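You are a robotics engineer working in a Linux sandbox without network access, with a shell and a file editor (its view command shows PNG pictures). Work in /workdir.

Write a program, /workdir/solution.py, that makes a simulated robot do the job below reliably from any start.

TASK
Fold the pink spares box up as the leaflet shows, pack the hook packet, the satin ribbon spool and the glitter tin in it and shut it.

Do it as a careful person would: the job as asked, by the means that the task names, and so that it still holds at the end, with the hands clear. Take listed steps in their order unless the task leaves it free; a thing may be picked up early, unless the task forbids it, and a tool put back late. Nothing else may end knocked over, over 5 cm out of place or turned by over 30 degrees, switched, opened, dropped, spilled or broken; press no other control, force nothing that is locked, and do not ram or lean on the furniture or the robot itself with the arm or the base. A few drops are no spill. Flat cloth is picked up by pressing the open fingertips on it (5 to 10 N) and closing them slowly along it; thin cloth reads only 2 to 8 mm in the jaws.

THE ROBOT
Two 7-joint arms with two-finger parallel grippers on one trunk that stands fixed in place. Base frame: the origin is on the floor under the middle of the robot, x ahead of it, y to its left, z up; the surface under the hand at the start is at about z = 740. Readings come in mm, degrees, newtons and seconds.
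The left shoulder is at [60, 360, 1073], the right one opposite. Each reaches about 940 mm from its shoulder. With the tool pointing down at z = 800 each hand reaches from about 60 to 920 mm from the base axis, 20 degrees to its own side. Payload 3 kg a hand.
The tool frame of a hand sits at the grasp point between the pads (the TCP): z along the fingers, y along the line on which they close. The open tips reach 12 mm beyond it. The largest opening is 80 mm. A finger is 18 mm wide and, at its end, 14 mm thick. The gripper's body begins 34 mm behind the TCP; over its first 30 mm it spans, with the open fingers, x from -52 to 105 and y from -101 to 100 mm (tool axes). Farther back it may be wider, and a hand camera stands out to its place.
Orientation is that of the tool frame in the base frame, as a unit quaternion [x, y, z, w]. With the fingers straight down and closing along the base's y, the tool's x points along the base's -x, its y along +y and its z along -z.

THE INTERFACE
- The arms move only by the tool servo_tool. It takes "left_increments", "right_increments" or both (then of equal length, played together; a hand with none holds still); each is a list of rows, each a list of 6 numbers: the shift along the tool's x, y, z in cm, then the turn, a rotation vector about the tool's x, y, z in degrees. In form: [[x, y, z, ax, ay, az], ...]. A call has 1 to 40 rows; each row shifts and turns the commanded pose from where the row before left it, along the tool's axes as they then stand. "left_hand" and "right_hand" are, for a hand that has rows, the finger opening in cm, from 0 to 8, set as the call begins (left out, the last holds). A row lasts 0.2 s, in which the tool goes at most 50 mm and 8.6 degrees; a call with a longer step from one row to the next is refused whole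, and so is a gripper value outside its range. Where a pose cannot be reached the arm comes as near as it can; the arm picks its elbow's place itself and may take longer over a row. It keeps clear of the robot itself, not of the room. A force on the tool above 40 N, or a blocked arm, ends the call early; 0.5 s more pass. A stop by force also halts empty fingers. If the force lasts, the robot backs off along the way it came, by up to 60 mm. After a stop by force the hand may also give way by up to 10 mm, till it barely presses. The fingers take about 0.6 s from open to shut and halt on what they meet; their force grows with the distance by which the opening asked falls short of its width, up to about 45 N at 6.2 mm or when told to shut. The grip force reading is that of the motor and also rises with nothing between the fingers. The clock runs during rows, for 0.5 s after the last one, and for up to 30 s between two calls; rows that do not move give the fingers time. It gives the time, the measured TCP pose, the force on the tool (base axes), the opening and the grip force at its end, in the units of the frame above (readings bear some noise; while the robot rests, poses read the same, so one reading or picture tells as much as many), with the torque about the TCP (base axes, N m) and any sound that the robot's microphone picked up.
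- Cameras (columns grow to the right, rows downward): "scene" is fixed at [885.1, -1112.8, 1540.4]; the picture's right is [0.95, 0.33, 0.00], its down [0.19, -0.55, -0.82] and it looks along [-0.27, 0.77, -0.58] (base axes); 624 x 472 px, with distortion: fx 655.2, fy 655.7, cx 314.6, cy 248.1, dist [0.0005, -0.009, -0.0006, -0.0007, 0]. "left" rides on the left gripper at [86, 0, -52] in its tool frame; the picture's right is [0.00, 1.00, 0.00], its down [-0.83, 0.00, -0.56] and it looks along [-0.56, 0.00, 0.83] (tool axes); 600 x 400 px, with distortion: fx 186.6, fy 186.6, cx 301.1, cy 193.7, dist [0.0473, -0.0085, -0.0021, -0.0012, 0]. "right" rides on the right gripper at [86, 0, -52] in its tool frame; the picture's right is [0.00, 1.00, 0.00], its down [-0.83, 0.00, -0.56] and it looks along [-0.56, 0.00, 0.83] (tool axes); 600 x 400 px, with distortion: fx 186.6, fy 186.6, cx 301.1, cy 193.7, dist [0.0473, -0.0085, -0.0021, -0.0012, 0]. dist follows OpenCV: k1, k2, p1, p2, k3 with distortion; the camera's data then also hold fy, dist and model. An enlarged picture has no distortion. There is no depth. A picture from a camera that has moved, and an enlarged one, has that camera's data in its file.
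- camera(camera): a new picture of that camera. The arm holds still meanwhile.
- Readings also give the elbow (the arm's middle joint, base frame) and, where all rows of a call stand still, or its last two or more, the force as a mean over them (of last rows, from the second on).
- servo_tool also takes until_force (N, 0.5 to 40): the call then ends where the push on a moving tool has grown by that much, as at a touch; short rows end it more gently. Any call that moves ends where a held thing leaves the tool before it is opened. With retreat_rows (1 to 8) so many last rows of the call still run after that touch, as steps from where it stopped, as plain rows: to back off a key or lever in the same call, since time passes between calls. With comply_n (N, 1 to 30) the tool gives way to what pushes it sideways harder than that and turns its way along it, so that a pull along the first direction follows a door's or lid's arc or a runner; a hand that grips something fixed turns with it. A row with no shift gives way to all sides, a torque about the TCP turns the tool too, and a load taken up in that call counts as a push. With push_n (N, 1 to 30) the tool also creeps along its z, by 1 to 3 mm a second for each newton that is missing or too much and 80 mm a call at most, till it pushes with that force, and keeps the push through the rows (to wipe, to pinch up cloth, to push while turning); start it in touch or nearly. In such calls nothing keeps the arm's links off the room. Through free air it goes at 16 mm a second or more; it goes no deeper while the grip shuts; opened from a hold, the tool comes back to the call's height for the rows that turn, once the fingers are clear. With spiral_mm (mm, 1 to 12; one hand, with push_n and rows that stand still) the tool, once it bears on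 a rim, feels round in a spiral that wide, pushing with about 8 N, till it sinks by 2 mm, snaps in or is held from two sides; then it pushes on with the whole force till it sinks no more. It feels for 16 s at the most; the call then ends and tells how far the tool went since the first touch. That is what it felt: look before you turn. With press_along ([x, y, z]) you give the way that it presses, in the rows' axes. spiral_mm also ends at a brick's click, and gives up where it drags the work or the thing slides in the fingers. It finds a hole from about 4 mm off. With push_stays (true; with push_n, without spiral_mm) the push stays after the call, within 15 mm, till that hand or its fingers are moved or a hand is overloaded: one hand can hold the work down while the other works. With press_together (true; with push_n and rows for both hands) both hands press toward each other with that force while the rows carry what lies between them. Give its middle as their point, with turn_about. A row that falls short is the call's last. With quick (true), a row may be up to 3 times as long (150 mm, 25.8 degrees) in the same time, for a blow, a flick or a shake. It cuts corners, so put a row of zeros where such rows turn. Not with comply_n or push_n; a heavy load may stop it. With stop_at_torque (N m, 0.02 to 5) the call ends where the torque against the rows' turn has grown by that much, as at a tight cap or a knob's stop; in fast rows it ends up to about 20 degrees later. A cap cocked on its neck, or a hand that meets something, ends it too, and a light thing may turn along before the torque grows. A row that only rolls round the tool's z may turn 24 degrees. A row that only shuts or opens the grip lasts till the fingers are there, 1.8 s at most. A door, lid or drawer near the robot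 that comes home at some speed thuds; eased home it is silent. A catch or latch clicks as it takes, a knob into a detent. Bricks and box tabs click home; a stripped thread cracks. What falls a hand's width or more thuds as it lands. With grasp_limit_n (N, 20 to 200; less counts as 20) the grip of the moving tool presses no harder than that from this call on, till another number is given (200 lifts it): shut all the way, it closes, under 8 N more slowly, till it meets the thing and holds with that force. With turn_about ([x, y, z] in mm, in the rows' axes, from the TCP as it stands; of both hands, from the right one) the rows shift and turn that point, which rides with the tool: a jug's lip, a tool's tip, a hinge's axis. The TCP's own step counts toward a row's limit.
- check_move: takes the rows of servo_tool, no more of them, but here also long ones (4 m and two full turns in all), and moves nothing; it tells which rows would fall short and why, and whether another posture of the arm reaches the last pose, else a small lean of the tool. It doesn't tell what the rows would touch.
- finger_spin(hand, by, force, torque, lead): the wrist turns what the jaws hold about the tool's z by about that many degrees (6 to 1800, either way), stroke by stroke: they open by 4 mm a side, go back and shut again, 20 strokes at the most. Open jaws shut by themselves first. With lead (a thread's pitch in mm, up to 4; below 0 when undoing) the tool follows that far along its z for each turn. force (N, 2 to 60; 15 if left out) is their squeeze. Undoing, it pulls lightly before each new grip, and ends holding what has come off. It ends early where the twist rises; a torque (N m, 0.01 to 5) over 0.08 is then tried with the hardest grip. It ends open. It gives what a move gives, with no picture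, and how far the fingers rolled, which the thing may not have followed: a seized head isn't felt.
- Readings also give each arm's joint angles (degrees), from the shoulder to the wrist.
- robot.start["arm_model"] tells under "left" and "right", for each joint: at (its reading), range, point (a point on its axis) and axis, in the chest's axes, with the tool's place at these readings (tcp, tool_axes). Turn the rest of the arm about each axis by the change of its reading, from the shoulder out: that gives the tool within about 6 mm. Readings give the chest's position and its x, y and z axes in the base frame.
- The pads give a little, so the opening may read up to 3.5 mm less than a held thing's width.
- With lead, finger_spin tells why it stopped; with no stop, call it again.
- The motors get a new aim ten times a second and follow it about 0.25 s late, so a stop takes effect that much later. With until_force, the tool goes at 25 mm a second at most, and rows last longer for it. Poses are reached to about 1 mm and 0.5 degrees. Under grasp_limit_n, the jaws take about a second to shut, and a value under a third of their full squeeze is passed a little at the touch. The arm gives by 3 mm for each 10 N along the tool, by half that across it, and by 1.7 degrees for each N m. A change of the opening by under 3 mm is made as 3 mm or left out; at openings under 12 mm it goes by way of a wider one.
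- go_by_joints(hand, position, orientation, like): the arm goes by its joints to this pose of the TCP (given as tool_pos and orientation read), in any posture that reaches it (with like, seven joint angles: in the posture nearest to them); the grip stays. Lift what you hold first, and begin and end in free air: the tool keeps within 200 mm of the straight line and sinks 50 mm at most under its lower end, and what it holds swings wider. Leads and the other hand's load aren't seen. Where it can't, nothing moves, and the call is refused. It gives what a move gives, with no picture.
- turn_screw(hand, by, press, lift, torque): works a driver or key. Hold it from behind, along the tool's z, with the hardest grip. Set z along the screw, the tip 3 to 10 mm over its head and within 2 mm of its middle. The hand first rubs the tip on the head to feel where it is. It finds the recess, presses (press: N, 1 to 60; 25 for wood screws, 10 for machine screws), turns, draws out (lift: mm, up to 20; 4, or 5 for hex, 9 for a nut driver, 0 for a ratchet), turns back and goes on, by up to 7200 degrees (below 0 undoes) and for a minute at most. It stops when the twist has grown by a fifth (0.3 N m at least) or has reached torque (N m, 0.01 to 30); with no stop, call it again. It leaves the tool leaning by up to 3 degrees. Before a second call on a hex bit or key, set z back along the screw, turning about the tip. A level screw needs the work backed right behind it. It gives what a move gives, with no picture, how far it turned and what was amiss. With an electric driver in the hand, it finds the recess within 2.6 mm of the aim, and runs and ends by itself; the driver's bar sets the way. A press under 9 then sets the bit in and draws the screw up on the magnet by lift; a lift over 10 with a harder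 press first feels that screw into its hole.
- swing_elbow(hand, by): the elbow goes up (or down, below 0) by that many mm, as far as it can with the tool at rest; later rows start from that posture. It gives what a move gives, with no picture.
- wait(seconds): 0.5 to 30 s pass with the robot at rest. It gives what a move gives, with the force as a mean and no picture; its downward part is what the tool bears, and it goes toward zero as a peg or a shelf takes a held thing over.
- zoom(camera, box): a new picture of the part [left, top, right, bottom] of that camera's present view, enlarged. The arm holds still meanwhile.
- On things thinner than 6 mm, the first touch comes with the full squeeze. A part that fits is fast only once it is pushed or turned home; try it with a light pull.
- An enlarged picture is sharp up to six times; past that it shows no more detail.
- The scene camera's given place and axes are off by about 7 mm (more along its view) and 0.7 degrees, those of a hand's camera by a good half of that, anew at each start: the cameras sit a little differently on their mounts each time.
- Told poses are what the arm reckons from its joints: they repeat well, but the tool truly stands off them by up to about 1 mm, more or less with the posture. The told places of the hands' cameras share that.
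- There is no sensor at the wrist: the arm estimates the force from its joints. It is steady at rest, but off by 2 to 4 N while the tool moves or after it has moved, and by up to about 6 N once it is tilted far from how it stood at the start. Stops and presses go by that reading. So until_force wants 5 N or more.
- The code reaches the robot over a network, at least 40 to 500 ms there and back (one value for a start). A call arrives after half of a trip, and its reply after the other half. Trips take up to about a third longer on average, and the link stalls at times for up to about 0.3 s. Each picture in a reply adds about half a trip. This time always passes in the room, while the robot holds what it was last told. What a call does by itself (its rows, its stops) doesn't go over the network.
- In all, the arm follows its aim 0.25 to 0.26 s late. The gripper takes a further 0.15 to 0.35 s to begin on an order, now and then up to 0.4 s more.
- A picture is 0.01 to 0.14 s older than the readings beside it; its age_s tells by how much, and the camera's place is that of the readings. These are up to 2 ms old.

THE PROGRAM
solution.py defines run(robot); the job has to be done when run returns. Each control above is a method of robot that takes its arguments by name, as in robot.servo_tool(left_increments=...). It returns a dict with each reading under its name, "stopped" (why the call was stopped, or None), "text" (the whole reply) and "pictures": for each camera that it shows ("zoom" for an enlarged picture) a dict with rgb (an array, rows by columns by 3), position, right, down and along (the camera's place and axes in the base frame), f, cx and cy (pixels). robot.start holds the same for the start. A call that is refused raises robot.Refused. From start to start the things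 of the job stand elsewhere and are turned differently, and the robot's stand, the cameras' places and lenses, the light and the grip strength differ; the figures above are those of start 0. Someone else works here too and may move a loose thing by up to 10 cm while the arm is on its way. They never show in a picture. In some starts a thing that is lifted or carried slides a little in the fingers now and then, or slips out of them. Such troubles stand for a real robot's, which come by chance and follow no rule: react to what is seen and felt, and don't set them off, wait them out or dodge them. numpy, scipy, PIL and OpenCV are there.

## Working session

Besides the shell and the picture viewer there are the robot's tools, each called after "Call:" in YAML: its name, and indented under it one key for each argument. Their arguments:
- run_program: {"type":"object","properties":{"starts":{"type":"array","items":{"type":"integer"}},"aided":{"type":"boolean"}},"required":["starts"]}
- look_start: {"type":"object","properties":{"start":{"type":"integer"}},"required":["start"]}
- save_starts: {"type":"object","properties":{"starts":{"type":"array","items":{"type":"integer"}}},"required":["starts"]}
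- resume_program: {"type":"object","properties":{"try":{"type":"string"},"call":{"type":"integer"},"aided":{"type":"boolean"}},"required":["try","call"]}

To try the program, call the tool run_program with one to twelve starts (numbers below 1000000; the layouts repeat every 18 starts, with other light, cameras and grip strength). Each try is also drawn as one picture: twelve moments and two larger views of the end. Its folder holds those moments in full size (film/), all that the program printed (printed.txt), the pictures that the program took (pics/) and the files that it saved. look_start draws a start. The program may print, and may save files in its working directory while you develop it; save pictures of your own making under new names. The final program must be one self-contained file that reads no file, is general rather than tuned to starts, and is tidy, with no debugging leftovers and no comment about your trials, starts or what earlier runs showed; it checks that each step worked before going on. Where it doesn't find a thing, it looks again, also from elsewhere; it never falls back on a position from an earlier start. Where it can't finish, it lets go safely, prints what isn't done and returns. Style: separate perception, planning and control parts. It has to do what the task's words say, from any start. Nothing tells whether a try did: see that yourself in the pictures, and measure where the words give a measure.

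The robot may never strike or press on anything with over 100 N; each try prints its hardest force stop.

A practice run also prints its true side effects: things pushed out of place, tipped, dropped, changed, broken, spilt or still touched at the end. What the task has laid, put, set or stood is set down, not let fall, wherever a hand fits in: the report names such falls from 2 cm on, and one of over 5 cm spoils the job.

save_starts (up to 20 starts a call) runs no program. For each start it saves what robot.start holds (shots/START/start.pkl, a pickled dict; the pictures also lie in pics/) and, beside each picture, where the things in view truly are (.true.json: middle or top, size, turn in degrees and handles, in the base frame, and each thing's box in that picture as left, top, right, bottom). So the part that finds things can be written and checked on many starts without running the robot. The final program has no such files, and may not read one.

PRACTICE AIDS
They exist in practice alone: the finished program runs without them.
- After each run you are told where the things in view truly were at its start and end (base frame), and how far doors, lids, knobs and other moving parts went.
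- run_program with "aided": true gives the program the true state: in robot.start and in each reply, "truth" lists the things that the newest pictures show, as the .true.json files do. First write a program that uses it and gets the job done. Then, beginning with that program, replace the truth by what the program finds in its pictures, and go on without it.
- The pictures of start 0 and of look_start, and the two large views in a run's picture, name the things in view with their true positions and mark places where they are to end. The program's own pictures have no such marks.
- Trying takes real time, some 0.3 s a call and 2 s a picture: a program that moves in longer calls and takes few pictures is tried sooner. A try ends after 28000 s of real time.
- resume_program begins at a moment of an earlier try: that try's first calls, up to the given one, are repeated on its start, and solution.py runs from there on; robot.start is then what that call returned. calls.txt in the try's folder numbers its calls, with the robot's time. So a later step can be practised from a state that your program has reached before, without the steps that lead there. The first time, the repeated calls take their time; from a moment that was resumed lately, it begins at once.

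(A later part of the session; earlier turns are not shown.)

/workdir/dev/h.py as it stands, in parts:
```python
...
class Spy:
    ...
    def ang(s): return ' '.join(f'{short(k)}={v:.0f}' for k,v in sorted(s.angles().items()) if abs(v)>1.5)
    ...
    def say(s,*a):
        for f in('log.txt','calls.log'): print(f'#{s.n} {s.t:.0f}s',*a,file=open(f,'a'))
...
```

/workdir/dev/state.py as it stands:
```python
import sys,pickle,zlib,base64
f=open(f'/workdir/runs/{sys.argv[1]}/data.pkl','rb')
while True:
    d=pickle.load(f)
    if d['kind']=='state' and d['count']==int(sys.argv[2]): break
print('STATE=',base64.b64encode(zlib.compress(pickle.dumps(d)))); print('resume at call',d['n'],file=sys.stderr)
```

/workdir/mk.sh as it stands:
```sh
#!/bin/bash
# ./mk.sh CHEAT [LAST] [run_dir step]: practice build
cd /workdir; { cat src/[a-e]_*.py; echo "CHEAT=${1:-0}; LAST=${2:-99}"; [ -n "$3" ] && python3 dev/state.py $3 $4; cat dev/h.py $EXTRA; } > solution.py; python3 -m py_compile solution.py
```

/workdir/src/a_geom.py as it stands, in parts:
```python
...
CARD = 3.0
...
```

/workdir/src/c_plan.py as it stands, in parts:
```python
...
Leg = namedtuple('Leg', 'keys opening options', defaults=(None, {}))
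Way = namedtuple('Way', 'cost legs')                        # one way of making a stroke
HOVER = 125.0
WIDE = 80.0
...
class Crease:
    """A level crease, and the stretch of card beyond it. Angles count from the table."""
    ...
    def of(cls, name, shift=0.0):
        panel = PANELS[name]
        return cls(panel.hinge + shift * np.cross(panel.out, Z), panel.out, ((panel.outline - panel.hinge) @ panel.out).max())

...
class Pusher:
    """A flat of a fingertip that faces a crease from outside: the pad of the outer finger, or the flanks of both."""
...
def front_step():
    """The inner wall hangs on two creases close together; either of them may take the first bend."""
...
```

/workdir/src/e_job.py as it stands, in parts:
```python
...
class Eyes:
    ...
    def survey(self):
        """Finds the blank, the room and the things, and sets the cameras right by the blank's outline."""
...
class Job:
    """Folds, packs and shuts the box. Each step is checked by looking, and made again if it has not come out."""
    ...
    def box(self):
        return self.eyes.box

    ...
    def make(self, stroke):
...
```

```bash
cd /workdir; grep -A4 'PID USER' /tmp/top.log | grep -v PID | awk '$9>3{print $9,$12}' | tr '\n' ';'; echo; for s in 10 16; do echo == $s; awk '/LEVER/{f=1} f' runs/063_start$s/calls.log | grep -v 'see \| go \|  ok\|^#[0-9]* [0-9]*s   [a-z]' | awk '/LEVER/{print;next} /^#/{next} {z=$0; sub(/.*\[[-0-9]+ [-0-9]+ /,"",z)} 1' | awk '/LEVER/{print;next} {split($0,a,"[][]"); split(a[2],p," "); if(p[3]<33) print}' | sed 's/stopped in row/SIR/' | cut -d' ' -f3- | cut -c1-110; done
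```

```text
64.5 python3.13;59.6 python3.13;43.5 python3.13;22.6 python3.13;4.0 python3.13;24.1 python3.13;48.0 python3.13;45.6 python3.13;32.5 python3.13;6.3 python3.13;6.0 python3.13;3.2 python3.13;
== 10
LEVER inner [13, 25, 4, 28, 8, 0]
se r 3 [0 -156 14] F [-1 -0 -0] w46  | [592 -163 76] 
se r 4 [0 -156 14] F [-8 12 26] w45  | [593 -163 76] 
se r 5 [0 -158 14] F [-4 3 24] w33  | [594 -164 76] 
se r 4 [1 -154 18] F [-6 3 26] w30  | [594 -164 76] 
se r 4 [1 -148 23] F [-6 4 25] w28  | [594 -164 76] 
wa r 0 [1 -148 23] F [-6 4 25] w28  | [594 -164 76] 
se r 2 [1 -152 28] F [-3 -7 19] w45  | [590 -162 76] 
LEVER side+ [-3, 25, 3, 30, 8, 0]
se r 3 [111 -0 14] F [-1 -1 1] w65  | [586 -162 76] 
se r 4 [111 -0 14] F [-11 9 25] w64  | [586 -161 76] 
se r 5 [113 -2 14] F [-3 3 24] w52  | [588 -158 76] 
se r 4 [109 -1 20] F [-4 2 29] w50  | [588 -158 76] 
se r 4 [101 -2 28] F [-5 4 30] w45  | [588 -158 76] 
wa r 0 [101 -2 28] F [-5 4 30] w45  | [588 -158 76] 
se r 2 [106 -2 32] F [7 -1 21] w64  | [588 -161 76] 
LEVER side- [13, 25, 4, 28, 8, 0]
se r 3 [-119 -1 14] F [-0 -1 1] w50  | [584 -167 76] 
se r 4 [-119 -1 14] F [-4 4 26] w50  | [584 -167 76] 
se r 5 [-119 -2 14] F [-2 -1 -0] w38 SIR 1 (right hand): F at 40 N  | [586 -164 76] 
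se r 6 [-119 -2 14] F [-5 1 24] w36  | [586 -165 76] 
se r 4 [-114 -3 18] F [-5 4 28] w32  | [586 -165 76] 
se r 4 [-108 -2 23] F [-5 2 32] w30  | [586 -165 76] 
wa r 0 [-108 -2 23] F [-5 -1 32] w30  | [586 -165 76] 
se r 2 [-112 -2 27] F [-9 -1 24] w48  | [587 -161 76] 
LEVER wing+ [-3, 25, 3, 30, 8, 0]
se l 3 [102 195 14] F [-2 0 -3] w58  | [585 -158 76] 
se l 4 [101 194 12] F [4 8 26] w57  | [585 -159 76] 
se l 5 [101 193 12] F [4 4 25] w49  | [586 -159 76] 
se l 4 [97 193 19] F [6 4 31] w48  | [586 -160 75] w+=18
se l 4 [91 193 27] F [3 1 31] w44  | [586 -160 75] w+=40
se l 2 [94 193 30] F [8 -0 25] w56  | [585 -162 75] w+=17
LEVER wing- [-3, 15, 3, 30, 8, 0]
se l 3 [-102 195 14] F [-1 -1 -2] w57  | [583 -163 76] w+=17
se l 4 [-103 195 13] F [2 6 16] w58  | [583 -164 76] w+=17
se l 5 [-104 194 13] F [-0 2 15] w45  | [584 -163 76] w+=17
se l 4 [-99 194 20] F [-0 2 16] w42  | [584 -163 76] w+=17
se l 4 [-92 193 26] F [3 5 19] w38  | [584 -164 76] w+=17
se l 2 [-96 194 32] F [-4 1 12] w57  | [585 -160 75] w+=17
LEVER flap [-3, 25, 3, 30, 8, 0]
se l 4 [-1 262 30] F [-0 -1 -2] w56  | [585 -158 75] w+=17
se l 3 [-1 261 13] F [1 1 9] w56  | [585 -158 75] w+=17
se l 4 [-2 261 12] F [5 5 25] w57  | [585 -159 75] w+=17
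se l 5 [-3 259 13] F [5 1 24] w49  | [584 -159 75] w+=17
se l 4 [-3 255 20] F [3 9 31] w48  | [584 -159 75] flap=19 w+=17
se l 4 [-3 249 28] F [2 8 28] w44  | [584 -159 75] flap=41 w+=17
se l 2 [-4 250 30] F [-3 5 20] w56  | [595 -162 75] flap=19 w+=17
== 16
LEVER inner [13, 29, 6, 28, 6, -0.7]
se r 3 [-0 -156 14] F [-0 1 0] w46  | [641 -159 38] 
se r 4 [-0 -156 14] F [-14 10 30] w46  | [641 -160 38] 
se r 5 [1 -157 14] F [0 -0 6] w39 SIR 1 (right hand): F at 40 N  | [640 -156 38] 
se r 6 [2 -156 14] F [-5 4 29] w31  | [642 -158 39] 
se r 3 [3 -151 18] F [-8 3 28] w28  | [642 -158 39] 
se r 3 [3 -146 22] F [-8 3 33] w26  | [642 -158 39] 
wa r 0 [3 -146 22] F [-7 3 32] w26  | [642 -158 39] 
se r 2 [3 -151 26] F [2 -6 25] w44  | [641 -156 39] 
LEVER side+ [-3, 29, 3, 30, 6, 0]
se r 3 [111 0 14] F [0 0 -1] w66  | [635 -152 38] 
se r 4 [111 -0 13] F [-15 3 29] w65  | [635 -152 38] 
se r 5 [113 -1 14] F [-3 -2 5] w55 SIR 1 (right hand): F at 40 N  | [634 -152 38] 
se r 6 [114 -1 13] F [-6 -1 29] w52  | [636 -151 38] 
se r 3 [109 -0 20] F [-5 -0 30] w50  | [636 -151 38] 
se r 3 [102 -1 27] F [-8 3 33] w46  | [636 -151 38] 
wa r 0 [102 -1 27] F [-8 4 34] w46  | [636 -151 38] 
LEVER side- [13, 29, 6, 28, 6, -0.7]
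se r 3 [-119 0 14] F [0 0 0] w49  | [627 -156 38] 
se r 4 [-118 0 14] F [-10 5 30] w49  | [628 -156 38] 
se r 5 [-118 -1 14] F [-9 2 27] w38  | [627 -158 38] 
se r 3 [-111 -2 20] F [2 -0 -0] w47 SIR 3 (right hand): F at 40 N  | [632 -152 38] 
se r 1 [-112 -1 18] F [1 -1 27] w37  | [631 -152 38] 
se r 3 [-104 -1 23] F [-1 -1 35] w29  | [630 -153 38] 
wa r 0 [-104 -1 23] F [-1 -0 35] w29  | [630 -153 38] 
se r 2 [-110 -2 29] F [-1 -1 6] w51 SIR 2 (right hand): F at 44 N  | [634 -150 39] 
se r 2 [-110 -1 28] F [-8 -0 23] w49  | [636 -149 38] 
LEVER wing+ [-3, 25, 1, 30, 8, 0]
se r 3 [102 195 14] F [1 -1 0] w58  | [636 -148 38] 
se r 4 [103 195 14] F [-13 -2 25] w57  | [636 -148 38] 
se r 5 [105 195 14] F [-6 1 25] w48  | [638 -146 38] 
se r 4 [102 195 20] F [-2 -0 25] w47  | [638 -146 38] w+=16
se r 4 [95 195 28] F [-2 1 30] w45  | [638 -146 38] w+=38
wa r 0 [95 195 28] F [-2 1 30] w45  | [639 -146 38] w+=38
se r 2 [99 196 31] F [9 1 22] w56  | [636 -147 38] w+=16
LEVER wing- [-3, 25, 3, 30, 8, 0.7]
se r 3 [-103 195 15] F [-2 -1 2] w57  | [633 -151 39] w+=16
se r 4 [-102 195 14] F [-7 -2 25] w58  | [633 -151 39] w+=16
se r 5 [-101 195 14] F [-2 1 2] w43 SIR 1 (right hand): F at 40 N  | [635 -150 39] w+=16
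se r 6 [-101 195 14] F [-4 -1 26] w44  | [634 -151 39] w+=16
se r 4 [-97 195 19] F [-11 -0 30] w43  | [634 -151 39] w+=16 w-=14
se r 4 [-91 195 26] F [-10 2 34] w42  | [634 -151 39] w+=16 w-=33
wa r 0 [-91 195 26] F [-10 2 34] w42  | [634 -151 39] w+=16 w-=33
se r 2 [-92 195 30] F [-9 2 22] w56  | [638 -148 39] w+=16 w-=14
LEVER flap [-3, 29, 5, 30, 8, 0]
se l 3 [-0 261 14] F [0 1 2] w57  | [638 -148 39] w+=16 w-=14
se l 4 [0 259 12] F [-2 11 29] w55  | [638 -148 39] w+=16 w-=14
se l 5 [0 258 12] F [-2 7 28] w50  | [638 -148 39] w+=16 w-=14
se l 4 [0 254 19] F [-0 10 36] w49  | [638 -148 39] flap=19 w+=16 w-=14
se l 4 [0 248 28] F [0 6 32] w44  | [638 -148 39] flap=42 w+=16 w-=14
se l 2 [1 250 29] F [-0 10 27] w54  | [648 -160 39] flap=19 w+=16 w-=14
```

```bash
cd /workdir; cat > dev/lv.sh <<'E'
awk '/LEVER/{f=1} f' $1/calls.log | awk '/LEVER/{print;next} /^#/{if(/see/)print;next} {split($0,a,"[][]"); split(a[2],p," "); if(p[3]<33 && $3!="wa") print}' | sed 's/stopped in row/SIR/; s/(right hand)//; s/(left hand)//' | cut -d' ' -f3- | cut -c1-120
E
sh dev/lv.sh runs/063_start12; grep see runs/063_start1[06]/log.txt | cut -d' ' -f3-
```

```text
LEVER inner [11, 15, 4, 28, 8, 0]
se r 3 [-0 -155 14] F [1 -0 2] w48  | [577 -263 79] 
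se r 4 [-0 -155 14] F [-0 4 15] w47  | [577 -263 79] 
se r 5 [0 -156 14] F [1 3 14] w34  | [579 -263 78] 
se r 4 [0 -152 18] F [-1 2 14] w32  | [579 -263 78] 
se r 4 [1 -146 25] F [-3 2 20] w31  | [579 -263 78] 
se r 2 [1 -149 29] F [1 -5 14] w48  | [574 -262 79] 
  see r moved 6 off 3.0 fit 0.01 inner 0/1
LEVER side+ [-3, 18, 3, 30, 8, 0]
se r 3 [111 0 14] F [0 -1 1] w65  | [571 -261 79] 
se r 4 [111 0 14] F [-4 5 18] w65  | [571 -261 79] 
se r 5 [112 -1 14] F [-2 2 17] w52  | [571 -262 78] 
se r 4 [108 -1 21] F [1 3 21] w50  | [571 -262 78] 
se r 4 [100 -1 28] F [-0 5 24] w46  | [571 -262 78] 
se r 2 [100 -1 32] F [-1 1 5] w51 SIR 2 : F at 40 N  | [570 -267 78] 
  see r moved 11 off 2.3 fit 0.02 s+ 8/1
LEVER side- [11, 15, 4, 28, 8, 0]
se r 3 [-117 0 15] F [2 3 8] w52  | [568 -272 78] 
se r 4 [-116 0 14] F [2 5 13] w52  | [568 -272 78] 
se r 5 [-117 -1 14] F [-1 5 15] w37  | [568 -271 79] 
se r 4 [-113 -1 18] F [-3 4 19] w35  | [568 -271 79] 
se r 4 [-108 -1 25] F [-2 2 22] w34  | [568 -271 79] 
se r 2 [-110 -1 29] F [-3 -1 17] w52  | [571 -265 78] 
  see r moved 8 off 1.3 fit 0.02 s- 10/0
LEVER wing+ [13, 25, 4, 28, 8, 0]
se l 3 [110 195 14] F [-1 0 1] w42  | [570 -263 78] 
se l 4 [110 195 14] F [3 5 24] w43  | [570 -263 78] 
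se l 5 [110 194 14] F [2 -1 2] w26 SIR 1 : F at 40 N  | [571 -265 78] 
se l 6 [110 194 14] F [6 5 24] w28  | [571 -266 78] 
se l 4 [105 194 17] F [7 5 29] w24  | [571 -266 78] 
se l 4 [100 194 21] F [4 5 29] w23  | [571 -266 78] 
se l 2 [102 192 26] F [7 2 21] w41  | [573 -270 79] 
  see l moved 9 off 3.2 fit 0.02 w+ 8/0
LEVER wing- [-3, 25, 3, 30, 8, -0.7]
se l 3 [-102 194 15] F [1 -0 1] w57  | [572 -269 79] 
se l 4 [-104 195 9] F [3 2 18] w58  | [565 -277 81] back=-2
se l 5 [-108 196 -2] F [-8 4 18] w42  | [539 -308 89] back=-2 s-=2
se l 4 [-107 198 7] F [-9 10 33] w41  | [554 -288 84] back=-2 s-=2
se l 4 [-107 200 17] F [-3 1 8] w42 SIR 4 : F at 40 N  | [557 -287 83] 
se l 2 [-102 199 22] F [-2 4 7] w38 SIR 2 : F at 41 N  | [562 -281 82] 
  see l moved 14 off 1.4 fit 0.01 w- 2/1
LEVER flap [13, 25, 4, 28, 8, 0]
se l 3 [-0 269 14] F [-1 2 1] w41  | [565 -278 81] 
se l 4 [-2 269 13] F [8 3 24] w40  | [565 -279 81] 
se l 5 [-3 268 13] F [3 1 24] w31  | [564 -278 81] 
se l 4 [-4 263 17] F [3 -1 26] w25  | [563 -278 82] 
se l 4 [-4 257 22] F [2 -1 28] w23  | [563 -279 81] 
se l 2 [-5 262 25] F [-2 5 24] w41  | [566 -281 81] 
  see l moved 3 off 2.5 fit 0.01 flap 12/1
  see r moved 7 off 2.0 fit 0.01 inner 1/1
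  see r moved 5 off 2.9 fit 0.01 s+ 13/1
  see r moved 9 off 2.9 fit 0.02 s- 10/0
  see l moved 6 off 1.4 fit 0.01 w+ 17/17
  see l moved 6 off 0.8 fit 0.01 w- 14/1
  see l moved 11 off 2.2 fit 0.01 flap 19/19
  see r moved 9 off 3.8 fit 0.01 inner -1/0
  see r moved 9 off 1.9 fit 0.02 s+ 1/1
  see r moved 13 off 3.6 fit 0.01 s- 9/0
  see r moved 5 off 0.8 fit 0.02 w+ 17/16
  see r moved 6 off 1.9 fit 0.01 w- 12/14
  see l moved 16 off 2.3 fit 0.01 flap 23/19
```

```bash
cd /workdir; cat > dev/cl.sh <<'E'
# cl.sh RUN from to [drop-regex]
grep -v '^#' runs/$1/calls.log | awk -v a=$2 -v b=$3 '$1>=a&&$1<=b' | sed -E -e "s/(${4:-be|s})[+-]=[-0-9]* *//g" -e 's/stopped in row/SIR/; s/\((right|left) hand\)//; s/ [0-9]+s / /; s/ se / /; s/  \| / /' | cut -c1-130
E
sh dev/cl.sh 062_start16 255 381 'be|s|fe' | awk '$2!="l"' | sed 's/front=/f/; s/inner=/i/; s/top=/t/' | awk '($1<=274)||($1>=300&&$1<=322)||($1>=356)'
```

```text
256 r 4 [-47 -90 62] F [1 1 -1] w80 [629 -148 38] f43 i6 t65
257 r 14 [-48 -47 79] F [1 -1 1] w80 [629 -148 38] f83 i6 t65
258 r 1 [-48 -53 76] F [4 -1 1] w66 [629 -148 38] f82 i6 t65
259 r 1 [-48 -57 73] F [2 -0 0] w57 [629 -148 38] f82 i6 t65
260 r 1 [-48 -61 70] F [3 -0 0] w46 [629 -148 38] f82 i6 t66
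261 r 1 [-48 -65 66] F [-1 0 1] w36 [629 -148 38] f82 i6 t68
262 r 5 [-48 -59 56] F [0 -2 3] w36 [629 -148 38] f84 i10 t92
263 wa r 0 [-48 -59 56] F [1 -2 4] w36 [629 -148 38] f84 i10 t92
264 r 2 [-48 -57 52] F [-4 5 10] w33 [629 -148 38] f85 i24 t90
265 r 2 [-47 -59 43] F [0 6 2] w25 [629 -148 38] f88 i54 t90
266 r 2 [-47 -60 39] F [1 7 8] w19 [629 -148 38] f89 i62 t98
267 r 2 [-46 -58 37] F [-4 13 22] w19 [629 -148 38] f89 i62 t97
268 r 4 [-46 -58 37] F [-4 13 23] w19 [629 -148 38] f89 i63 t97
269 r 2 [-46 -58 37] F [-5 12 30] w19 [629 -148 38] f89 i63 t97
270 r 2 [-46 -58 37] F [-7 13 33] w19 [629 -148 38] f89 i63 t97
271 r 2 [-46 -58 37] F [-8 12 34] w19 [629 -148 39] f89 i63 t96
272 r 8 [-46 -58 37] F [-8 12 32] w20 [630 -148 39] f89 i64 t96
273 r 8 [-46 -58 37] F [-7 12 35] w20 [630 -148 39] f89 i64 t96
274 r 8 [-46 -58 37] F [-7 12 35] w20 [630 -148 39] f89 i65 t95
300 r 1 [-25 -57 73] F [5 -2 -1] w57 [628 -147 39] f82 i39 t66
301 r 1 [-25 -61 70] F [4 -1 -1] w46 [628 -147 39] f82 i39 t66
302 r 1 [-25 -65 67] F [3 0 -0] w36 [628 -147 39] f82 i39 t66
303 r 5 [-25 -59 56] F [1 -1 1] w36 [628 -147 39] f83 i40 t68
304 wa r 0 [-25 -59 56] F [1 -0 0] w36 [628 -147 39] f82 i40 t69
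305 r 2 [-24 -59 49] F [1 1 2] w29 [628 -147 39] f85 i55 t74
306 r 2 [-24 -60 44] F [-2 1 0] w26 [629 -147 39] f87 i63 t83
307 r 2 [-24 -60 38] F [2 6 2] w18 [629 -147 39] f89 i66 t95
308 r 2 [-23 -59 37] F [-1 12 18] w19 [629 -148 39] f89 i66 t95
309 r 4 [-23 -59 37] F [-1 12 18] w19 [629 -148 39] f89 i66 t94
310 r 2 [-23 -59 37] F [-6 14 28] w19 [629 -148 39] f89 i67 t94
311 r 2 [-23 -59 37] F [-8 14 30] w19 [629 -148 39] f89 i67 t94
312 r 2 [-22 -59 37] F [-9 12 34] w19 [630 -148 39] f89 i67 t94
313 r 8 [-22 -59 37] F [-6 14 33] w19 [630 -148 39] f89 i68 t93
314 r 8 [-22 -59 36] F [-7 12 34] w20 [630 -148 39] f89 i69 t92
315 r 8 [-22 -59 36] F [-7 12 34] w20 [630 -148 39] f89 i70 t92
316 r 8 [-22 -61 37] F [1 -0 2] w18 SIR 3 : F at 41 N [631 -149 39] f90 i79 t84
319 r 9 [-22 -61 37] F [-6 4 34] w18 [632 -149 39] f90 i82 t82
320 r 8 [-21 -64 37] F [-1 -1 3] w16 SIR 2 : F at 42 N [633 -150 39] f90 i92 t76
356 r 4 [-25 -86 68] F [2 -1 1] w80 [640 -149 33] f51 i54 t62
357 r 14 [-25 -47 80] F [0 -3 -0] w80 [640 -149 33] f84 i54 t60
358 r 1 [-25 -53 77] F [3 -1 1] w66 [640 -149 33] f83 i54 t60
359 r 1 [-25 -57 74] F [0 -2 0] w56 [640 -149 33] f82 i54 t60
360 r 1 [-24 -61 70] F [2 -3 -0] w46 [640 -149 33] f82 i54 t60
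361 r 1 [-25 -64 67] F [1 -1 -2] w36 [640 -149 33] f83 i54 t60
362 r 5 [-25 -59 57] F [1 -3 0] w36 [640 -149 33] f84 i54 t60
363 wa r 0 [-25 -59 57] F [1 -3 1] w36 [640 -149 33] f84 i54 t60
364 r 2 [-25 -60 50] F [3 -0 1] w29 [640 -149 33] f84 i63 t67
365 r 2 [-24 -60 43] F [1 3 0] w24 [640 -149 33] f87 i73 t76
366 r 2 [-24 -61 37] F [-0 3 3] w18 [640 -149 33] f89 i82 t84
367 r 2 [-23 -59 32] F [2 6 7] w18 [640 -149 33] f89 i83 t83
368 r 4 [-23 -60 32] F [0 7 10] w15 [640 -149 33] f89 i94 t76
369 r 2 [-23 -60 32] F [-7 8 20] w15 [640 -149 33] f89 i95 t75
370 r 2 [-23 -60 32] F [-6 9 29] w15 [640 -149 33] f89 i96 t75
371 r 2 [-23 -60 32] F [-10 8 33] w15 [640 -149 33] f89 i97 t74
372 r 8 [-23 -60 32] F [-9 8 32] w14 [641 -149 33] f90 i99 t72
373 r 8 [-23 -60 32] F [-10 9 35] w14 [641 -149 33] f90 i101 t71
374 r 8 [-22 -60 31] F [-9 10 34] w14 [641 -149 33] f90 i102 t70
375 r 8 [-22 -60 31] F [-7 8 31] w14 [641 -149 33] f90 i103 t70
376 r 8 [-22 -61 29] F [-6 7 30] w14 [641 -149 33] f90 i104 t70
377 r 8 [-21 -62 25] F [-0 4 24] w12 [641 -149 33] f90 i109 t69
378 r 8 [-21 -62 22] F [-1 3 26] w11 [641 -149 33] f90 i110 t69
379 r 8 [-21 -63 20] F [-1 4 26] w10 heard:click, click | [641 -149 33] f90 i91 t90
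380 r 1 [-21 -63 19] F [3 4 14] w34 [641 -149 33] f90 i89 t90
381 r 4 [-29 -63 130] F [1 2 -2] w34 [641 -149 33] f89 i89 t90
```

```bash
cd /workdir
cat > dev/x64.py <<'E'
def buckle_ways(angles, N1, N2, down, peaks):
    ways = []
    for shift, flip, sway in itertools.product((0, 10, -10), (1, -1), (0, 10, -10)):
        pad = Pusher(Crease.of('inner', shift), flip, sway, lambda angle: {**angles, 'inner': angle}, WIDE)
        tilt = np.degrees((CARD + 1.1) / WIDE)
        by_edge = partial(pad.by_edge, tilt)
        push, again = ({'push': -force * pad.crease.out} for force in (N1, N2))
        first = [pad.push(a, tilt, 1.5) for a in np.linspace(0, peaks[0], 7)[1:]]
        second = [pad.push(a, tilt, 1.5) for a in np.linspace(*peaks, 6)[1:]]
        legs = [Leg(by_edge([(10, HOVER), (7, 22)]), WIDE), Leg(by_edge([(7, 8), (7, 2), (7, 0), (4, -0.5), (1, -0.5)])),
                Leg(by_edge([(1, -0.5)]) * 4, None, {'push':-10*pad.crease.out}), Leg(by_edge([(1, -0.5-down)]) * 5, None, push), Leg(first[:3], None, push), Leg(first[3:], None, push), Leg(second[:1]*3+second[1:], None, {**again, 'dwell': 3}),
                Leg(by_edge([(-5, 36), (12, 30), (16, 30), (16, 55), (16, HOVER)]))]
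        ways.append(Way(abs(sway) / 8 + abs(shift) / 60, legs))
    return ways
def jr(J):
    J.eyes.survey(); spy=J.hands.robot
    k=int(min(range(4),key=lambda i:np.hypot(*(J.box.origin[:2]-[(592,-163),(577,-263),(641,-159),(461,-176)][i]))))
    par=[(28,13,0,(42,60)),(24,13,0,(42,60)),(28,16,1,(36,60)),(26,13,0.5,(42,60))][k]; spy.say('LEVER',par)
    F=front_step(); F[0]=F[0]._replace(ways=lambda a:buckle_ways(a,*par),leaves={'inner':25,'top':3})
    F[1]=F[1]._replace(leaves={'inner':80,'top':8})
    J.make(F[0]); J.make(F[1]); spy.say(spy.ang())
Job.run=jr; Job.withdraw=lambda J:None
E
EXTRA=dev/x64.py ./mk.sh 1
```

```text
(no output)
```

Call:
run_program:
  starts: [10,12,14,16]
  aided: true

```text
start 10: the program ran to its end; ended at 138 s after 74 calls; force stops 0; side effects: none; picture: runs/064_start10/film.png
truly, at the start (base frame, mm): pink spares box middle [592.0, -163.0, 741.0], turned 76.0 degrees; hook packet middle [810.0, -267.0, 749.0], turned 3.0 degrees; pink spares box inside top [591.0, -163.0, 743.0], turned 76.0 degrees; satin ribbon spool middle [715.0, -19.0, 749.0], turned 47.0 degrees; glitter tin middle [766.0, -81.0, 749.0], turned -78.0 degrees; box leaflet middle [865.0, 31.0, 873.0], turned -45.0 degrees; pink spares box left back ear middle [476.0, -249.0, 741.0], turned to 0.0 degrees (shut 90.0, open 0.0); pink spares box left side middle [565.0, -272.0, 741.0], turned to -0.0 degrees (shut 90.0, open 0.0); pink spares box left lid wing middle [391.0, -216.0, 741.0], turned to 0.0 degrees (shut 90.0, open 0.0); pink spares box right side middle [620.0, -54.0, 741.0], turned to -0.0 degrees (shut 90.0, open 0.0); pink spares box right back ear middle [531.0, -32.0, 741.0], turned to 0.0 degrees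 (shut 90.0, open 0.0); pink spares box back wall middle [503.0, -140.0, 741.0], turned to -0.0 degrees (shut 90.0, open 0.0); pink spares box right front ear middle [710.0, -77.0, 741.0], turned to -0.0 degrees (shut 90.0, open 0.0); pink spares box left front ear middle [654.0, -295.0, 741.0], turned to -0.0 degrees (shut 90.0, open 0.0); pink spares box lid middle [419.0, -119.0, 741.0], turned to -0.0 degrees (shut 90.0, open 0.0); pink spares box front wall middle [682.0, -186.0, 741.0], turned to -0.0 degrees (shut 90.0, open 0.0)
truly, at the end (base frame, mm): pink spares box middle [589.0, -164.0, 741.0], turned 75.0 degrees; hook packet middle [810.0, -267.0, 749.0], turned 3.0 degrees; pink spares box inside top [587.0, -163.0, 743.0], turned 75.0 degrees; satin ribbon spool middle [715.0, -19.0, 749.0], turned 47.0 degrees; pink spares box right back ear middle [529.0, -32.0, 742.0], turned to 1.3 degrees (shut 90.0, open 0.0); pink spares box back wall middle [500.0, -140.0, 741.0], turned to 0.0 degrees (shut 90.0, open 0.0); pink spares box right lid wing middle [438.0, -20.0, 742.0], turned to 0.2 degrees (shut 90.0, open 0.0); pink spares box lid middle [416.0, -118.0, 742.0], turned to 0.0 degrees (shut 90.0, open 0.0); pink spares box right side middle [617.0, -55.0, 742.0], turned to 0.1 degrees (shut 90.0, open 0.0); pink spares box lid flap middle [336.0, -97.0, 742.0], turned to 0.1 degrees (shut 90.0, open 0.0); pink spares box left back ear middle [472.0, -249.0, 742.0], turned to 1.3 degrees (shut 90.0, open 0.0); pink spares box left lid wing middle [387.0, -215.0, 742.0], turned to 0.1 degrees (shut 90.0, open 0.0); pink spares box right front ear middle [707.0, -79.0, 742.0], turned to 0.0 degrees (shut 90.0, open 0.0); pink spares box front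 wall middle [677.0, -187.0, 749.0], turned to 16.8 degrees (shut 90.0, open 0.0); pink spares box left side middle [560.0, -272.0, 742.0], turned to 0.1 degrees (shut 90.0, open 0.0); pink spares box wall top middle [704.0, -194.0, 757.0], turned to 1.0 degrees (shut 90.0, open 0.0)
truly, parts that move: pink spares box left back ear turns from 90 (shut) to 0 (open) degrees: 0 at the start, 0 to 1.3 on the way, 1.3 at the end; pink spares box left side turns from 90 (shut) to 0 (open) degrees: -0 at the start, -0 to 0.1 on the way, 0.1 at the end; pink spares box left lid wing turns from 90 (shut) to 0 (open) degrees: 0 at the start, 0 to 0.1 on the way, 0.1 at the end; pink spares box right side turns from 90 (shut) to 0 (open) degrees: -0 at the start, -0 to 0.1 on the way, 0.1 at the end; pink spares box right back ear turns from 90 (shut) to 0 (open) degrees: 0 at the start, 0 to 1.4 on the way, 1.3 at the end; pink spares box back wall turns from 90 (shut) to 0 (open) degrees: -0 at the start, -0 to -0 on the way, 0 at the end; pink spares box right front ear turns from 90 (shut) to 0 (open) degrees: -0 at the start, -0 to -0 on the way, 0 at the end; pink spares box left front ear turns from 90 (shut) to 0 (open) degrees: -0 at the start, -0 to -0 on the way, -0 at the end

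start 12: the program ran to its end; ended at 165 s after 78 calls; force stops 0; side effects: none; picture: runs/064_start12/film.png
truly, at the start (base frame, mm): pink spares box middle [577.0, -263.0, 741.0], turned 79.0 degrees; hook packet middle [820.0, -224.0, 749.0], turned 51.0 degrees; pink spares box inside top [575.0, -263.0, 743.0], turned 79.0 degrees; satin ribbon spool middle [582.0, -18.0, 749.0], turned -137.0 degrees; glitter tin middle [704.0, -90.0, 749.0], turned -34.0 degrees; pink spares box left lid wing middle [378.0, -326.0, 741.0], turned to 0.0 degrees (shut 90.0, open 0.0); pink spares box left back ear middle [464.0, -354.0, 741.0], turned to 0.0 degrees (shut 90.0, open 0.0); pink spares box right back ear middle [509.0, -135.0, 741.0], turned to 0.0 degrees (shut 90.0, open 0.0); pink spares box lid middle [401.0, -227.0, 741.0], turned to -0.0 degrees (shut 90.0, open 0.0); pink spares box right lid wing middle [418.0, -128.0, 741.0], turned to 0.0 degrees (shut 90.0, open 0.0); pink spares box left side middle [554.0, -373.0, 741.0], turned to -0.0 degrees (shut 90.0, open 0.0); pink spares box back wall middle [486.0, -245.0, 741.0], turned to -0.0 degrees (shut 90.0, open 0.0); pink spares box lid flap middle [320.0, -211.0, 741.0], turned to 0.0 degrees (shut 90.0, open 0.0); pink spares box right side middle [599.0, -153.0, 741.0], turned to -0.0 degrees (shut 90.0, open 0.0); box leaflet middle [805.0, 17.0, 873.0], turned -46.0 degrees; pink spares box left front ear middle [645.0, -391.0, 741.0], turned to -0.0 degrees (shut 90.0, open 0.0)
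truly, at the end (base frame, mm): pink spares box middle [573.0, -263.0, 741.0], turned 78.0 degrees; hook packet middle [820.0, -224.0, 749.0], turned 51.0 degrees; pink spares box inside top [572.0, -263.0, 743.0], turned 78.0 degrees; satin ribbon spool middle [582.0, -18.0, 749.0], turned -137.0 degrees; glitter tin middle [704.0, -90.0, 749.0], turned -34.0 degrees; pink spares box right back ear middle [506.0, -135.0, 742.0], turned to 1.3 degrees (shut 90.0, open 0.0); pink spares box back wall middle [483.0, -244.0, 742.0], turned to 0.0 degrees (shut 90.0, open 0.0); pink spares box right lid wing middle [415.0, -127.0, 742.0], turned to 0.3 degrees (shut 90.0, open 0.0); pink spares box lid middle [398.0, -227.0, 742.0], turned to -0.0 degrees (shut 90.0, open 0.0); pink spares box right side middle [596.0, -154.0, 742.0], turned to 0.1 degrees (shut 90.0, open 0.0); pink spares box lid flap middle [317.0, -210.0, 742.0], turned to 0.1 degrees (shut 90.0, open 0.0); pink spares box left back ear middle [460.0, -354.0, 742.0], turned to 1.3 degrees (shut 90.0, open 0.0); pink spares box left lid wing middle [374.0, -325.0, 742.0], turned to 0.1 degrees (shut 90.0, open 0.0); pink spares box right front ear middle [687.0, -173.0, 742.0], turned to 0.0 degrees (shut 90.0, open 0.0); pink spares box front wall middle [663.0, -282.0, 748.0], turned to 14.7 degrees (shut 90.0, open 0.0); pink spares box left side middle [550.0, -373.0, 742.0], turned to 0.1 degrees (shut 90.0, open 0.0)
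truly, parts that move: pink spares box left lid wing turns from 90 (shut) to 0 (open) degrees: 0 at the start, 0 to 0.1 on the way, 0.1 at the end; pink spares box left back ear turns from 90 (shut) to 0 (open) degrees: 0 at the start, 0 to 1.3 on the way, 1.3 at the end; pink spares box right back ear turns from 90 (shut) to 0 (open) degrees: 0 at the start, 0 to 1.3 on the way, 1.3 at the end; pink spares box lid turns from 90 (shut) to 0 (open) degrees: -0 at the start, -0 to -0 on the way, -0 at the end; pink spares box right lid wing turns from 90 (shut) to 0 (open) degrees: 0 at the start, 0 to 0.3 on the way, 0.3 at the end; pink spares box left side turns from 90 (shut) to 0 (open) degrees: -0 at the start, -0 to 0.1 on the way, 0.1 at the end; pink spares box back wall turns from 90 (shut) to 0 (open) degrees: -0 at the start, -0 to -0 on the way, 0 at the end; pink spares box lid flap turns from 90 (shut) to 0 (open) degrees: 0 at the start, 0 to 0.1 on the way, 0.1 at the end

start 14: the program ran to its end; ended at 187 s after 90 calls; force stops 2, the hardest at 40 N; side effects: none; picture: runs/064_start14/film.png
truly, at the start (base frame, mm): pink spares box middle [461.0, -176.0, 741.0], turned -146.0 degrees; hook packet middle [780.0, -233.0, 749.0], turned 151.0 degrees; pink spares box inside top [462.0, -177.0, 743.0], turned -146.0 degrees; satin ribbon spool middle [636.0, -33.0, 749.0], turned 144.0 degrees; glitter tin middle [749.0, -149.0, 749.0], turned -91.0 degrees; pink spares box left front ear middle [502.0, -37.0, 741.0], turned to -0.0 degrees (shut 90.0, open 0.0); box leaflet middle [816.0, 8.0, 873.0], turned -47.0 degrees; pink spares box right lid wing middle [480.0, -384.0, 741.0], turned to 0.0 degrees (shut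 90.0, open 0.0); pink spares box right back ear middle [420.0, -315.0, 741.0], turned to 0.0 degrees (shut 90.0, open 0.0); pink spares box lid middle [562.0, -324.0, 741.0], turned to -0.0 degrees (shut 90.0, open 0.0); pink spares box back wall middle [513.0, -252.0, 741.0], turned to -0.0 degrees (shut 90.0, open 0.0); pink spares box lid flap middle [608.0, -393.0, 741.0], turned to 0.0 degrees (shut 90.0, open 0.0); pink spares box left side middle [554.0, -113.0, 741.0], turned to -0.0 degrees (shut 90.0, open 0.0); pink spares box inner wall middle [377.0, -52.0, 741.0], turned to -0.0 degrees (shut 90.0, open 0.0); pink spares box wall top middle [393.0, -76.0, 741.0], turned to -0.0 degrees (shut 90.0, open 0.0); pink spares box right side middle [368.0, -239.0, 741.0], turned to -0.0 degrees (shut 90.0, open 0.0)
truly, at the end (base frame, mm): pink spares box middle [474.0, -195.0, 742.0], turned -145.0 degrees; hook packet middle [780.0, -233.0, 749.0], turned 151.0 degrees; pink spares box inside top [474.0, -196.0, 743.0], turned -145.0 degrees; satin ribbon spool middle [636.0, -33.0, 749.0], turned 144.0 degrees; glitter tin middle [749.0, -149.0, 749.0], turned -91.0 degrees; pink spares box back wall middle [526.0, -270.0, 742.0], turned to -0.0 degrees (shut 90.0, open 0.0); pink spares box left back ear middle [618.0, -206.0, 742.0], turned to 1.2 degrees (shut 90.0, open 0.0); pink spares box left side middle [565.0, -131.0, 742.0], turned to 0.2 degrees (shut 90.0, open 0.0); pink spares box lid middle [576.0, -342.0, 742.0], turned to 0.0 degrees (shut 90.0, open 0.0); pink spares box left lid wing middle [661.0, -286.0, 742.0], turned to 0.4 degrees (shut 90.0, open 0.0); pink spares box right back ear middle [434.0, -334.0, 742.0], turned to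 1.2 degrees (shut 90.0, open 0.0); pink spares box right lid wing middle [495.0, -402.0, 742.0], turned to 0.4 degrees (shut 90.0, open 0.0); pink spares box front wall middle [421.0, -119.0, 746.0], turned to 10.5 degrees (shut 90.0, open 0.0); pink spares box lid flap middle [623.0, -409.0, 742.0], turned to 0.3 degrees (shut 90.0, open 0.0); pink spares box right side middle [382.0, -259.0, 742.0], turned to 0.3 degrees (shut 90.0, open 0.0); pink spares box left front ear middle [512.0, -55.0, 742.0], turned to 0.1 degrees (shut 90.0, open 0.0)
truly, parts that move: pink spares box left front ear turns from 90 (shut) to 0 (open) degrees: -0 at the start, -0 to 0.1 on the way, 0.1 at the end; pink spares box right lid wing turns from 90 (shut) to 0 (open) degrees: 0 at the start, 0 to 0.4 on the way, 0.4 at the end; pink spares box right back ear turns from 90 (shut) to 0 (open) degrees: 0 at the start, 0 to 1.2 on the way, 1.2 at the end; pink spares box lid turns from 90 (shut) to 0 (open) degrees: -0 at the start, -0 to -0 on the way, 0 at the end; pink spares box back wall turns from 90 (shut) to 0 (open) degrees: -0 at the start, -0 to 0.9 on the way, -0 at the end; pink spares box lid flap turns from 90 (shut) to 0 (open) degrees: 0 at the start, 0 to 0.3 on the way, 0.3 at the end; pink spares box left side turns from 90 (shut) to 0 (open) degrees: -0 at the start, -0 to 0.2 on the way, 0.2 at the end; pink spares box inner wall turns from 90 (shut) to 0 (open) degrees: -0 at the start, -0 to 54.6 on the way, 29.9 at the end

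start 16: the program ran to its end; ended at 160 s after 80 calls; force stops 0; side effects: none; picture: runs/064_start16/film.png
truly, at the start (base frame, mm): pink spares box middle [641.0, -159.0, 741.0], turned 38.0 degrees; hook packet middle [920.0, -186.0, 749.0], turned -121.0 degrees; pink spares box inside top [640.0, -158.0, 743.0], turned 38.0 degrees; satin ribbon spool middle [776.0, -9.0, 749.0], turned -44.0 degrees; glitter tin middle [826.0, -74.0, 749.0], turned 60.0 degrees; pink spares box lid flap middle [478.0, 46.0, 741.0], turned to -0.0 degrees (shut 90.0, open 0.0); pink spares box lid middle [529.0, -19.0, 741.0], turned to -0.0 degrees (shut 90.0, open 0.0); pink spares box right lid wing middle [607.0, 46.0, 741.0], turned to 0.0 degrees (shut 90.0, open 0.0); pink spares box left lid wing middle [448.0, -79.0, 741.0], turned to 0.0 degrees (shut 90.0, open 0.0); pink spares box left front ear middle [610.0, -302.0, 741.0], turned to -0.0 degrees (shut 90.0, open 0.0); pink spares box back wall middle [583.0, -87.0, 741.0], turned to -0.0 degrees (shut 90.0, open 0.0); pink spares box left side middle [553.0, -229.0, 741.0], turned to -0.0 degrees (shut 90.0, open 0.0); pink spares box right back ear middle [671.0, -18.0, 741.0], turned to 0.0 degrees (shut 90.0, open 0.0); pink spares box left back ear middle [496.0, -157.0, 741.0], turned to 0.0 degrees (shut 90.0, open 0.0); pink spares box front wall middle [698.0, -232.0, 741.0], turned to -0.0 degrees (shut 90.0, open 0.0); pink spares box wall top middle [716.0, -254.0, 741.0], turned to -0.0 degrees (shut 90.0, open 0.0)
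truly, at the end (base frame, mm): pink spares box middle [638.0, -157.0, 742.0], turned 38.0 degrees; hook packet middle [920.0, -186.0, 749.0], turned -121.0 degrees; pink spares box inside top [637.0, -156.0, 743.0], turned 38.0 degrees; satin ribbon spool middle [776.0, -9.0, 749.0], turned -44.0 degrees; glitter tin middle [826.0, -74.0, 749.0], turned 60.0 degrees; pink spares box back wall middle [581.0, -85.0, 742.0], turned to 0.0 degrees (shut 90.0, open 0.0); pink spares box right back ear middle [670.0, -16.0, 742.0], turned to 1.3 degrees (shut 90.0, open 0.0); pink spares box lid middle [527.0, -16.0, 742.0], turned to -0.0 degrees (shut 90.0, open 0.0); pink spares box right lid wing middle [605.0, 49.0, 742.0], turned to 0.3 degrees (shut 90.0, open 0.0); pink spares box right side middle [727.0, -88.0, 742.0], turned to 0.1 degrees (shut 90.0, open 0.0); pink spares box left back ear middle [494.0, -154.0, 742.0], turned to 1.2 degrees (shut 90.0, open 0.0); pink spares box lid flap middle [476.0, 49.0, 742.0], turned to 0.0 degrees (shut 90.0, open 0.0); pink spares box left lid wing middle [446.0, -76.0, 742.0], turned to 0.1 degrees (shut 90.0, open 0.0); pink spares box left side middle [550.0, -226.0, 742.0], turned to 0.1 degrees (shut 90.0, open 0.0); pink spares box front wall middle [695.0, -229.0, 747.0], turned to 12.1 degrees (shut 90.0, open 0.0); pink spares box right front ear middle [784.0, -160.0, 742.0], turned to 0.0 degrees (shut 90.0, open 0.0)
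truly, parts that move: pink spares box lid flap turns from 90 (shut) to 0 (open) degrees: -0 at the start, -0 to -0 on the way, 0 at the end; pink spares box lid turns from 90 (shut) to 0 (open) degrees: -0 at the start, -0 to -0 on the way, -0 at the end; pink spares box right lid wing turns from 90 (shut) to 0 (open) degrees: 0 at the start, 0 to 0.3 on the way, 0.3 at the end; pink spares box left lid wing turns from 90 (shut) to 0 (open) degrees: 0 at the start, 0 to 0.1 on the way, 0.1 at the end; pink spares box left front ear turns from 90 (shut) to 0 (open) degrees: -0 at the start, -0 to -0 on the way, -0 at the end; pink spares box back wall turns from 90 (shut) to 0 (open) degrees: -0 at the start, -0 to -0 on the way, 0 at the end; pink spares box left side turns from 90 (shut) to 0 (open) degrees: -0 at the start, -0 to 0.1 on the way, 0.1 at the end; pink spares box right back ear turns from 90 (shut) to 0 (open) degrees: 0 at the start, 0 to 1.3 on the way, 1.3 at the end
```

```bash
cd /workdir; for s in 10 12 14 16; do grep -h 'LEVER\|see lr\|!' runs/064_start$s/log.txt | cut -d' ' -f3- ; sh dev/cl.sh 064_start$s 50 200 'be|s|fe' | awk '{split($0,a,"[][]"); split(a[2],p," "); if(p[2]<-60 && p[3]<100) print}' | sed 's/front=/f/; s/inner=/i/; s/top=/t/' | cut -d' ' -f3-; done
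```

```text
LEVER (28, 13, 0, (42, 60))
  see lr moved 5 off 1.7 fit 0.03 inner 22/26 top 3/-0
  see lr moved 3 off 1.4 fit 0.06 inner 116/29 top 8/1 front 0/17
4 [0 -139 37] F [-1 -0 -1] w80 [593 -164 76] 
5 [0 -134 15] F [-1 -2 0] w80 [593 -164 76] 
4 [-0 -133 15] F [1 -10 -2] w80 [593 -164 76] 
5 [-4 -127 18] F [-3 -23 -0] w80 [588 -164 75] 
3 [-4 -122 37] F [-7 -18 4] w80 [588 -164 75] i13 t12
3 [-3 -110 52] F [-8 -14 8] w80 [588 -164 75] i38 t12
7 [-2 -101 59] F [-7 -8 6] w80 [588 -164 75] i52 t11
r 0 [-2 -101 59] F [-7 -7 6] w80 [588 -164 75] i54 t10
6 [0 -189 13] F [-1 -1 0] w0 [589 -164 75] i26
22 [-2 -123 53] F [-1 -32 21] w0 [588 -164 75] f38 i38 t7
r 0 [-2 -122 53] F [-2 -31 21] w0 [587 -164 75] f37 i39 t7
LEVER (24, 13, 0, (42, 60))
  see lr moved 5 off 3.4 fit 0.04 inner 22/25 top 3/-1
  see lr moved 6 off 2.3 fit 0.04 inner 118/32 top 19/1 front 0/15
4 [1 -140 37] F [1 -1 1] w80 [578 -264 79] 
5 [0 -134 15] F [0 -2 2] w80 [578 -264 79] 
4 [-0 -131 15] F [1 -8 -1] w80 [578 -264 78] 
5 [-3 -126 18] F [-0 -20 -1] w80 [573 -264 78] 
3 [-3 -122 35] F [-3 -18 3] w80 [573 -264 78] i12 t12
3 [-3 -111 51] F [-3 -12 8] w80 [573 -264 78] i32 t14
7 [-2 -101 59] F [-4 -7 6] w80 [573 -264 78] i49 t13
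r 0 [-2 -100 59] F [-4 -7 6] w80 [573 -264 78] i51 t11
6 [0 -190 13] F [0 -0 0] w0 [574 -264 78] i25
22 [-1 -121 50] F [-0 -31 19] w0 [572 -264 78] f34 i42 t7
r 0 [-1 -121 50] F [-1 -31 19] w0 [571 -264 78] f33 i43 t7
LEVER (26, 13, 0.5, (42, 60))
  see lr moved 6 off 1.8 fit 0.02 inner 15/17 top 0/-1
! r stopped in row 2 (right hand): F at 40 N 
! l stopped in row 22 (left hand): F at 40 N 
  see lr moved 31 off 2.8 fit 0.02 inner 117/30 top 18/1 front 0/11
4 [1 -140 36] F [-1 -2 1] w80 [461 -176 -146] 
5 [0 -135 15] F [-1 -4 4] w80 [461 -176 -146] 
4 [0 -132 14] F [-0 -8 5] w80 [461 -176 -146] 
5 [-0 -128 14] F [-1 -24 10] w80 [463 -178 -146] 
3 [-2 -125 27] F [-3 -23 3] w80 [465 -180 -146] i8 t7
3 [-2 -116 45] F [-3 -20 7] w80 [465 -180 -146] i24 t14
7 [-1 -108 54] F [-3 -11 5] w80 [465 -180 -146] i38 t13
6 [-0 -189 13] F [0 -1 -0] w0 [463 -177 -146] i17
22 [1 -117 39] F [-1 -2 1] w0 SIR 22 : F at 40 N [478 -198 -145] f21 i41 t5
4 [0 -107 37] F [-1 -7 3] w0 [478 -197 -145] f19 i55 t8
LEVER (28, 16, 1, (36, 60))
  see lr moved 5 off 2.8 fit 0.01 inner 25/31 top 4/0
  see lr moved 3 off 1.6 fit 0.02 inner 102/33 top 14/1 front -0/12
4 [-0 -140 37] F [1 1 0] w80 [642 -160 38] 
5 [-1 -134 15] F [1 -2 1] w80 [642 -160 38] 
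4 [-1 -130 15] F [1 -9 1] w80 [642 -160 38] 
5 [-4 -124 15] F [-3 -23 2] w80 [637 -156 38] 
3 [-4 -120 32] F [-3 -24 6] w80 [637 -156 37] i11 t10
3 [-4 -111 48] F [-8 -18 12] w80 [637 -156 37] i31 t12
7 [-2 -95 60] F [-7 -10 11] w80 [638 -156 38] i58 t9
r 0 [-2 -95 60] F [-6 -9 11] w80 [638 -156 38] i61 t7
6 [0 -189 17] F [-0 1 -1] w0 [640 -157 38] i31
22 [-1 -124 47] F [-2 -32 17] w0 [639 -156 38] f30 i45 t8
r 0 [-1 -124 47] F [-2 -30 16] w0 [638 -155 38] f30 i45 t8
```

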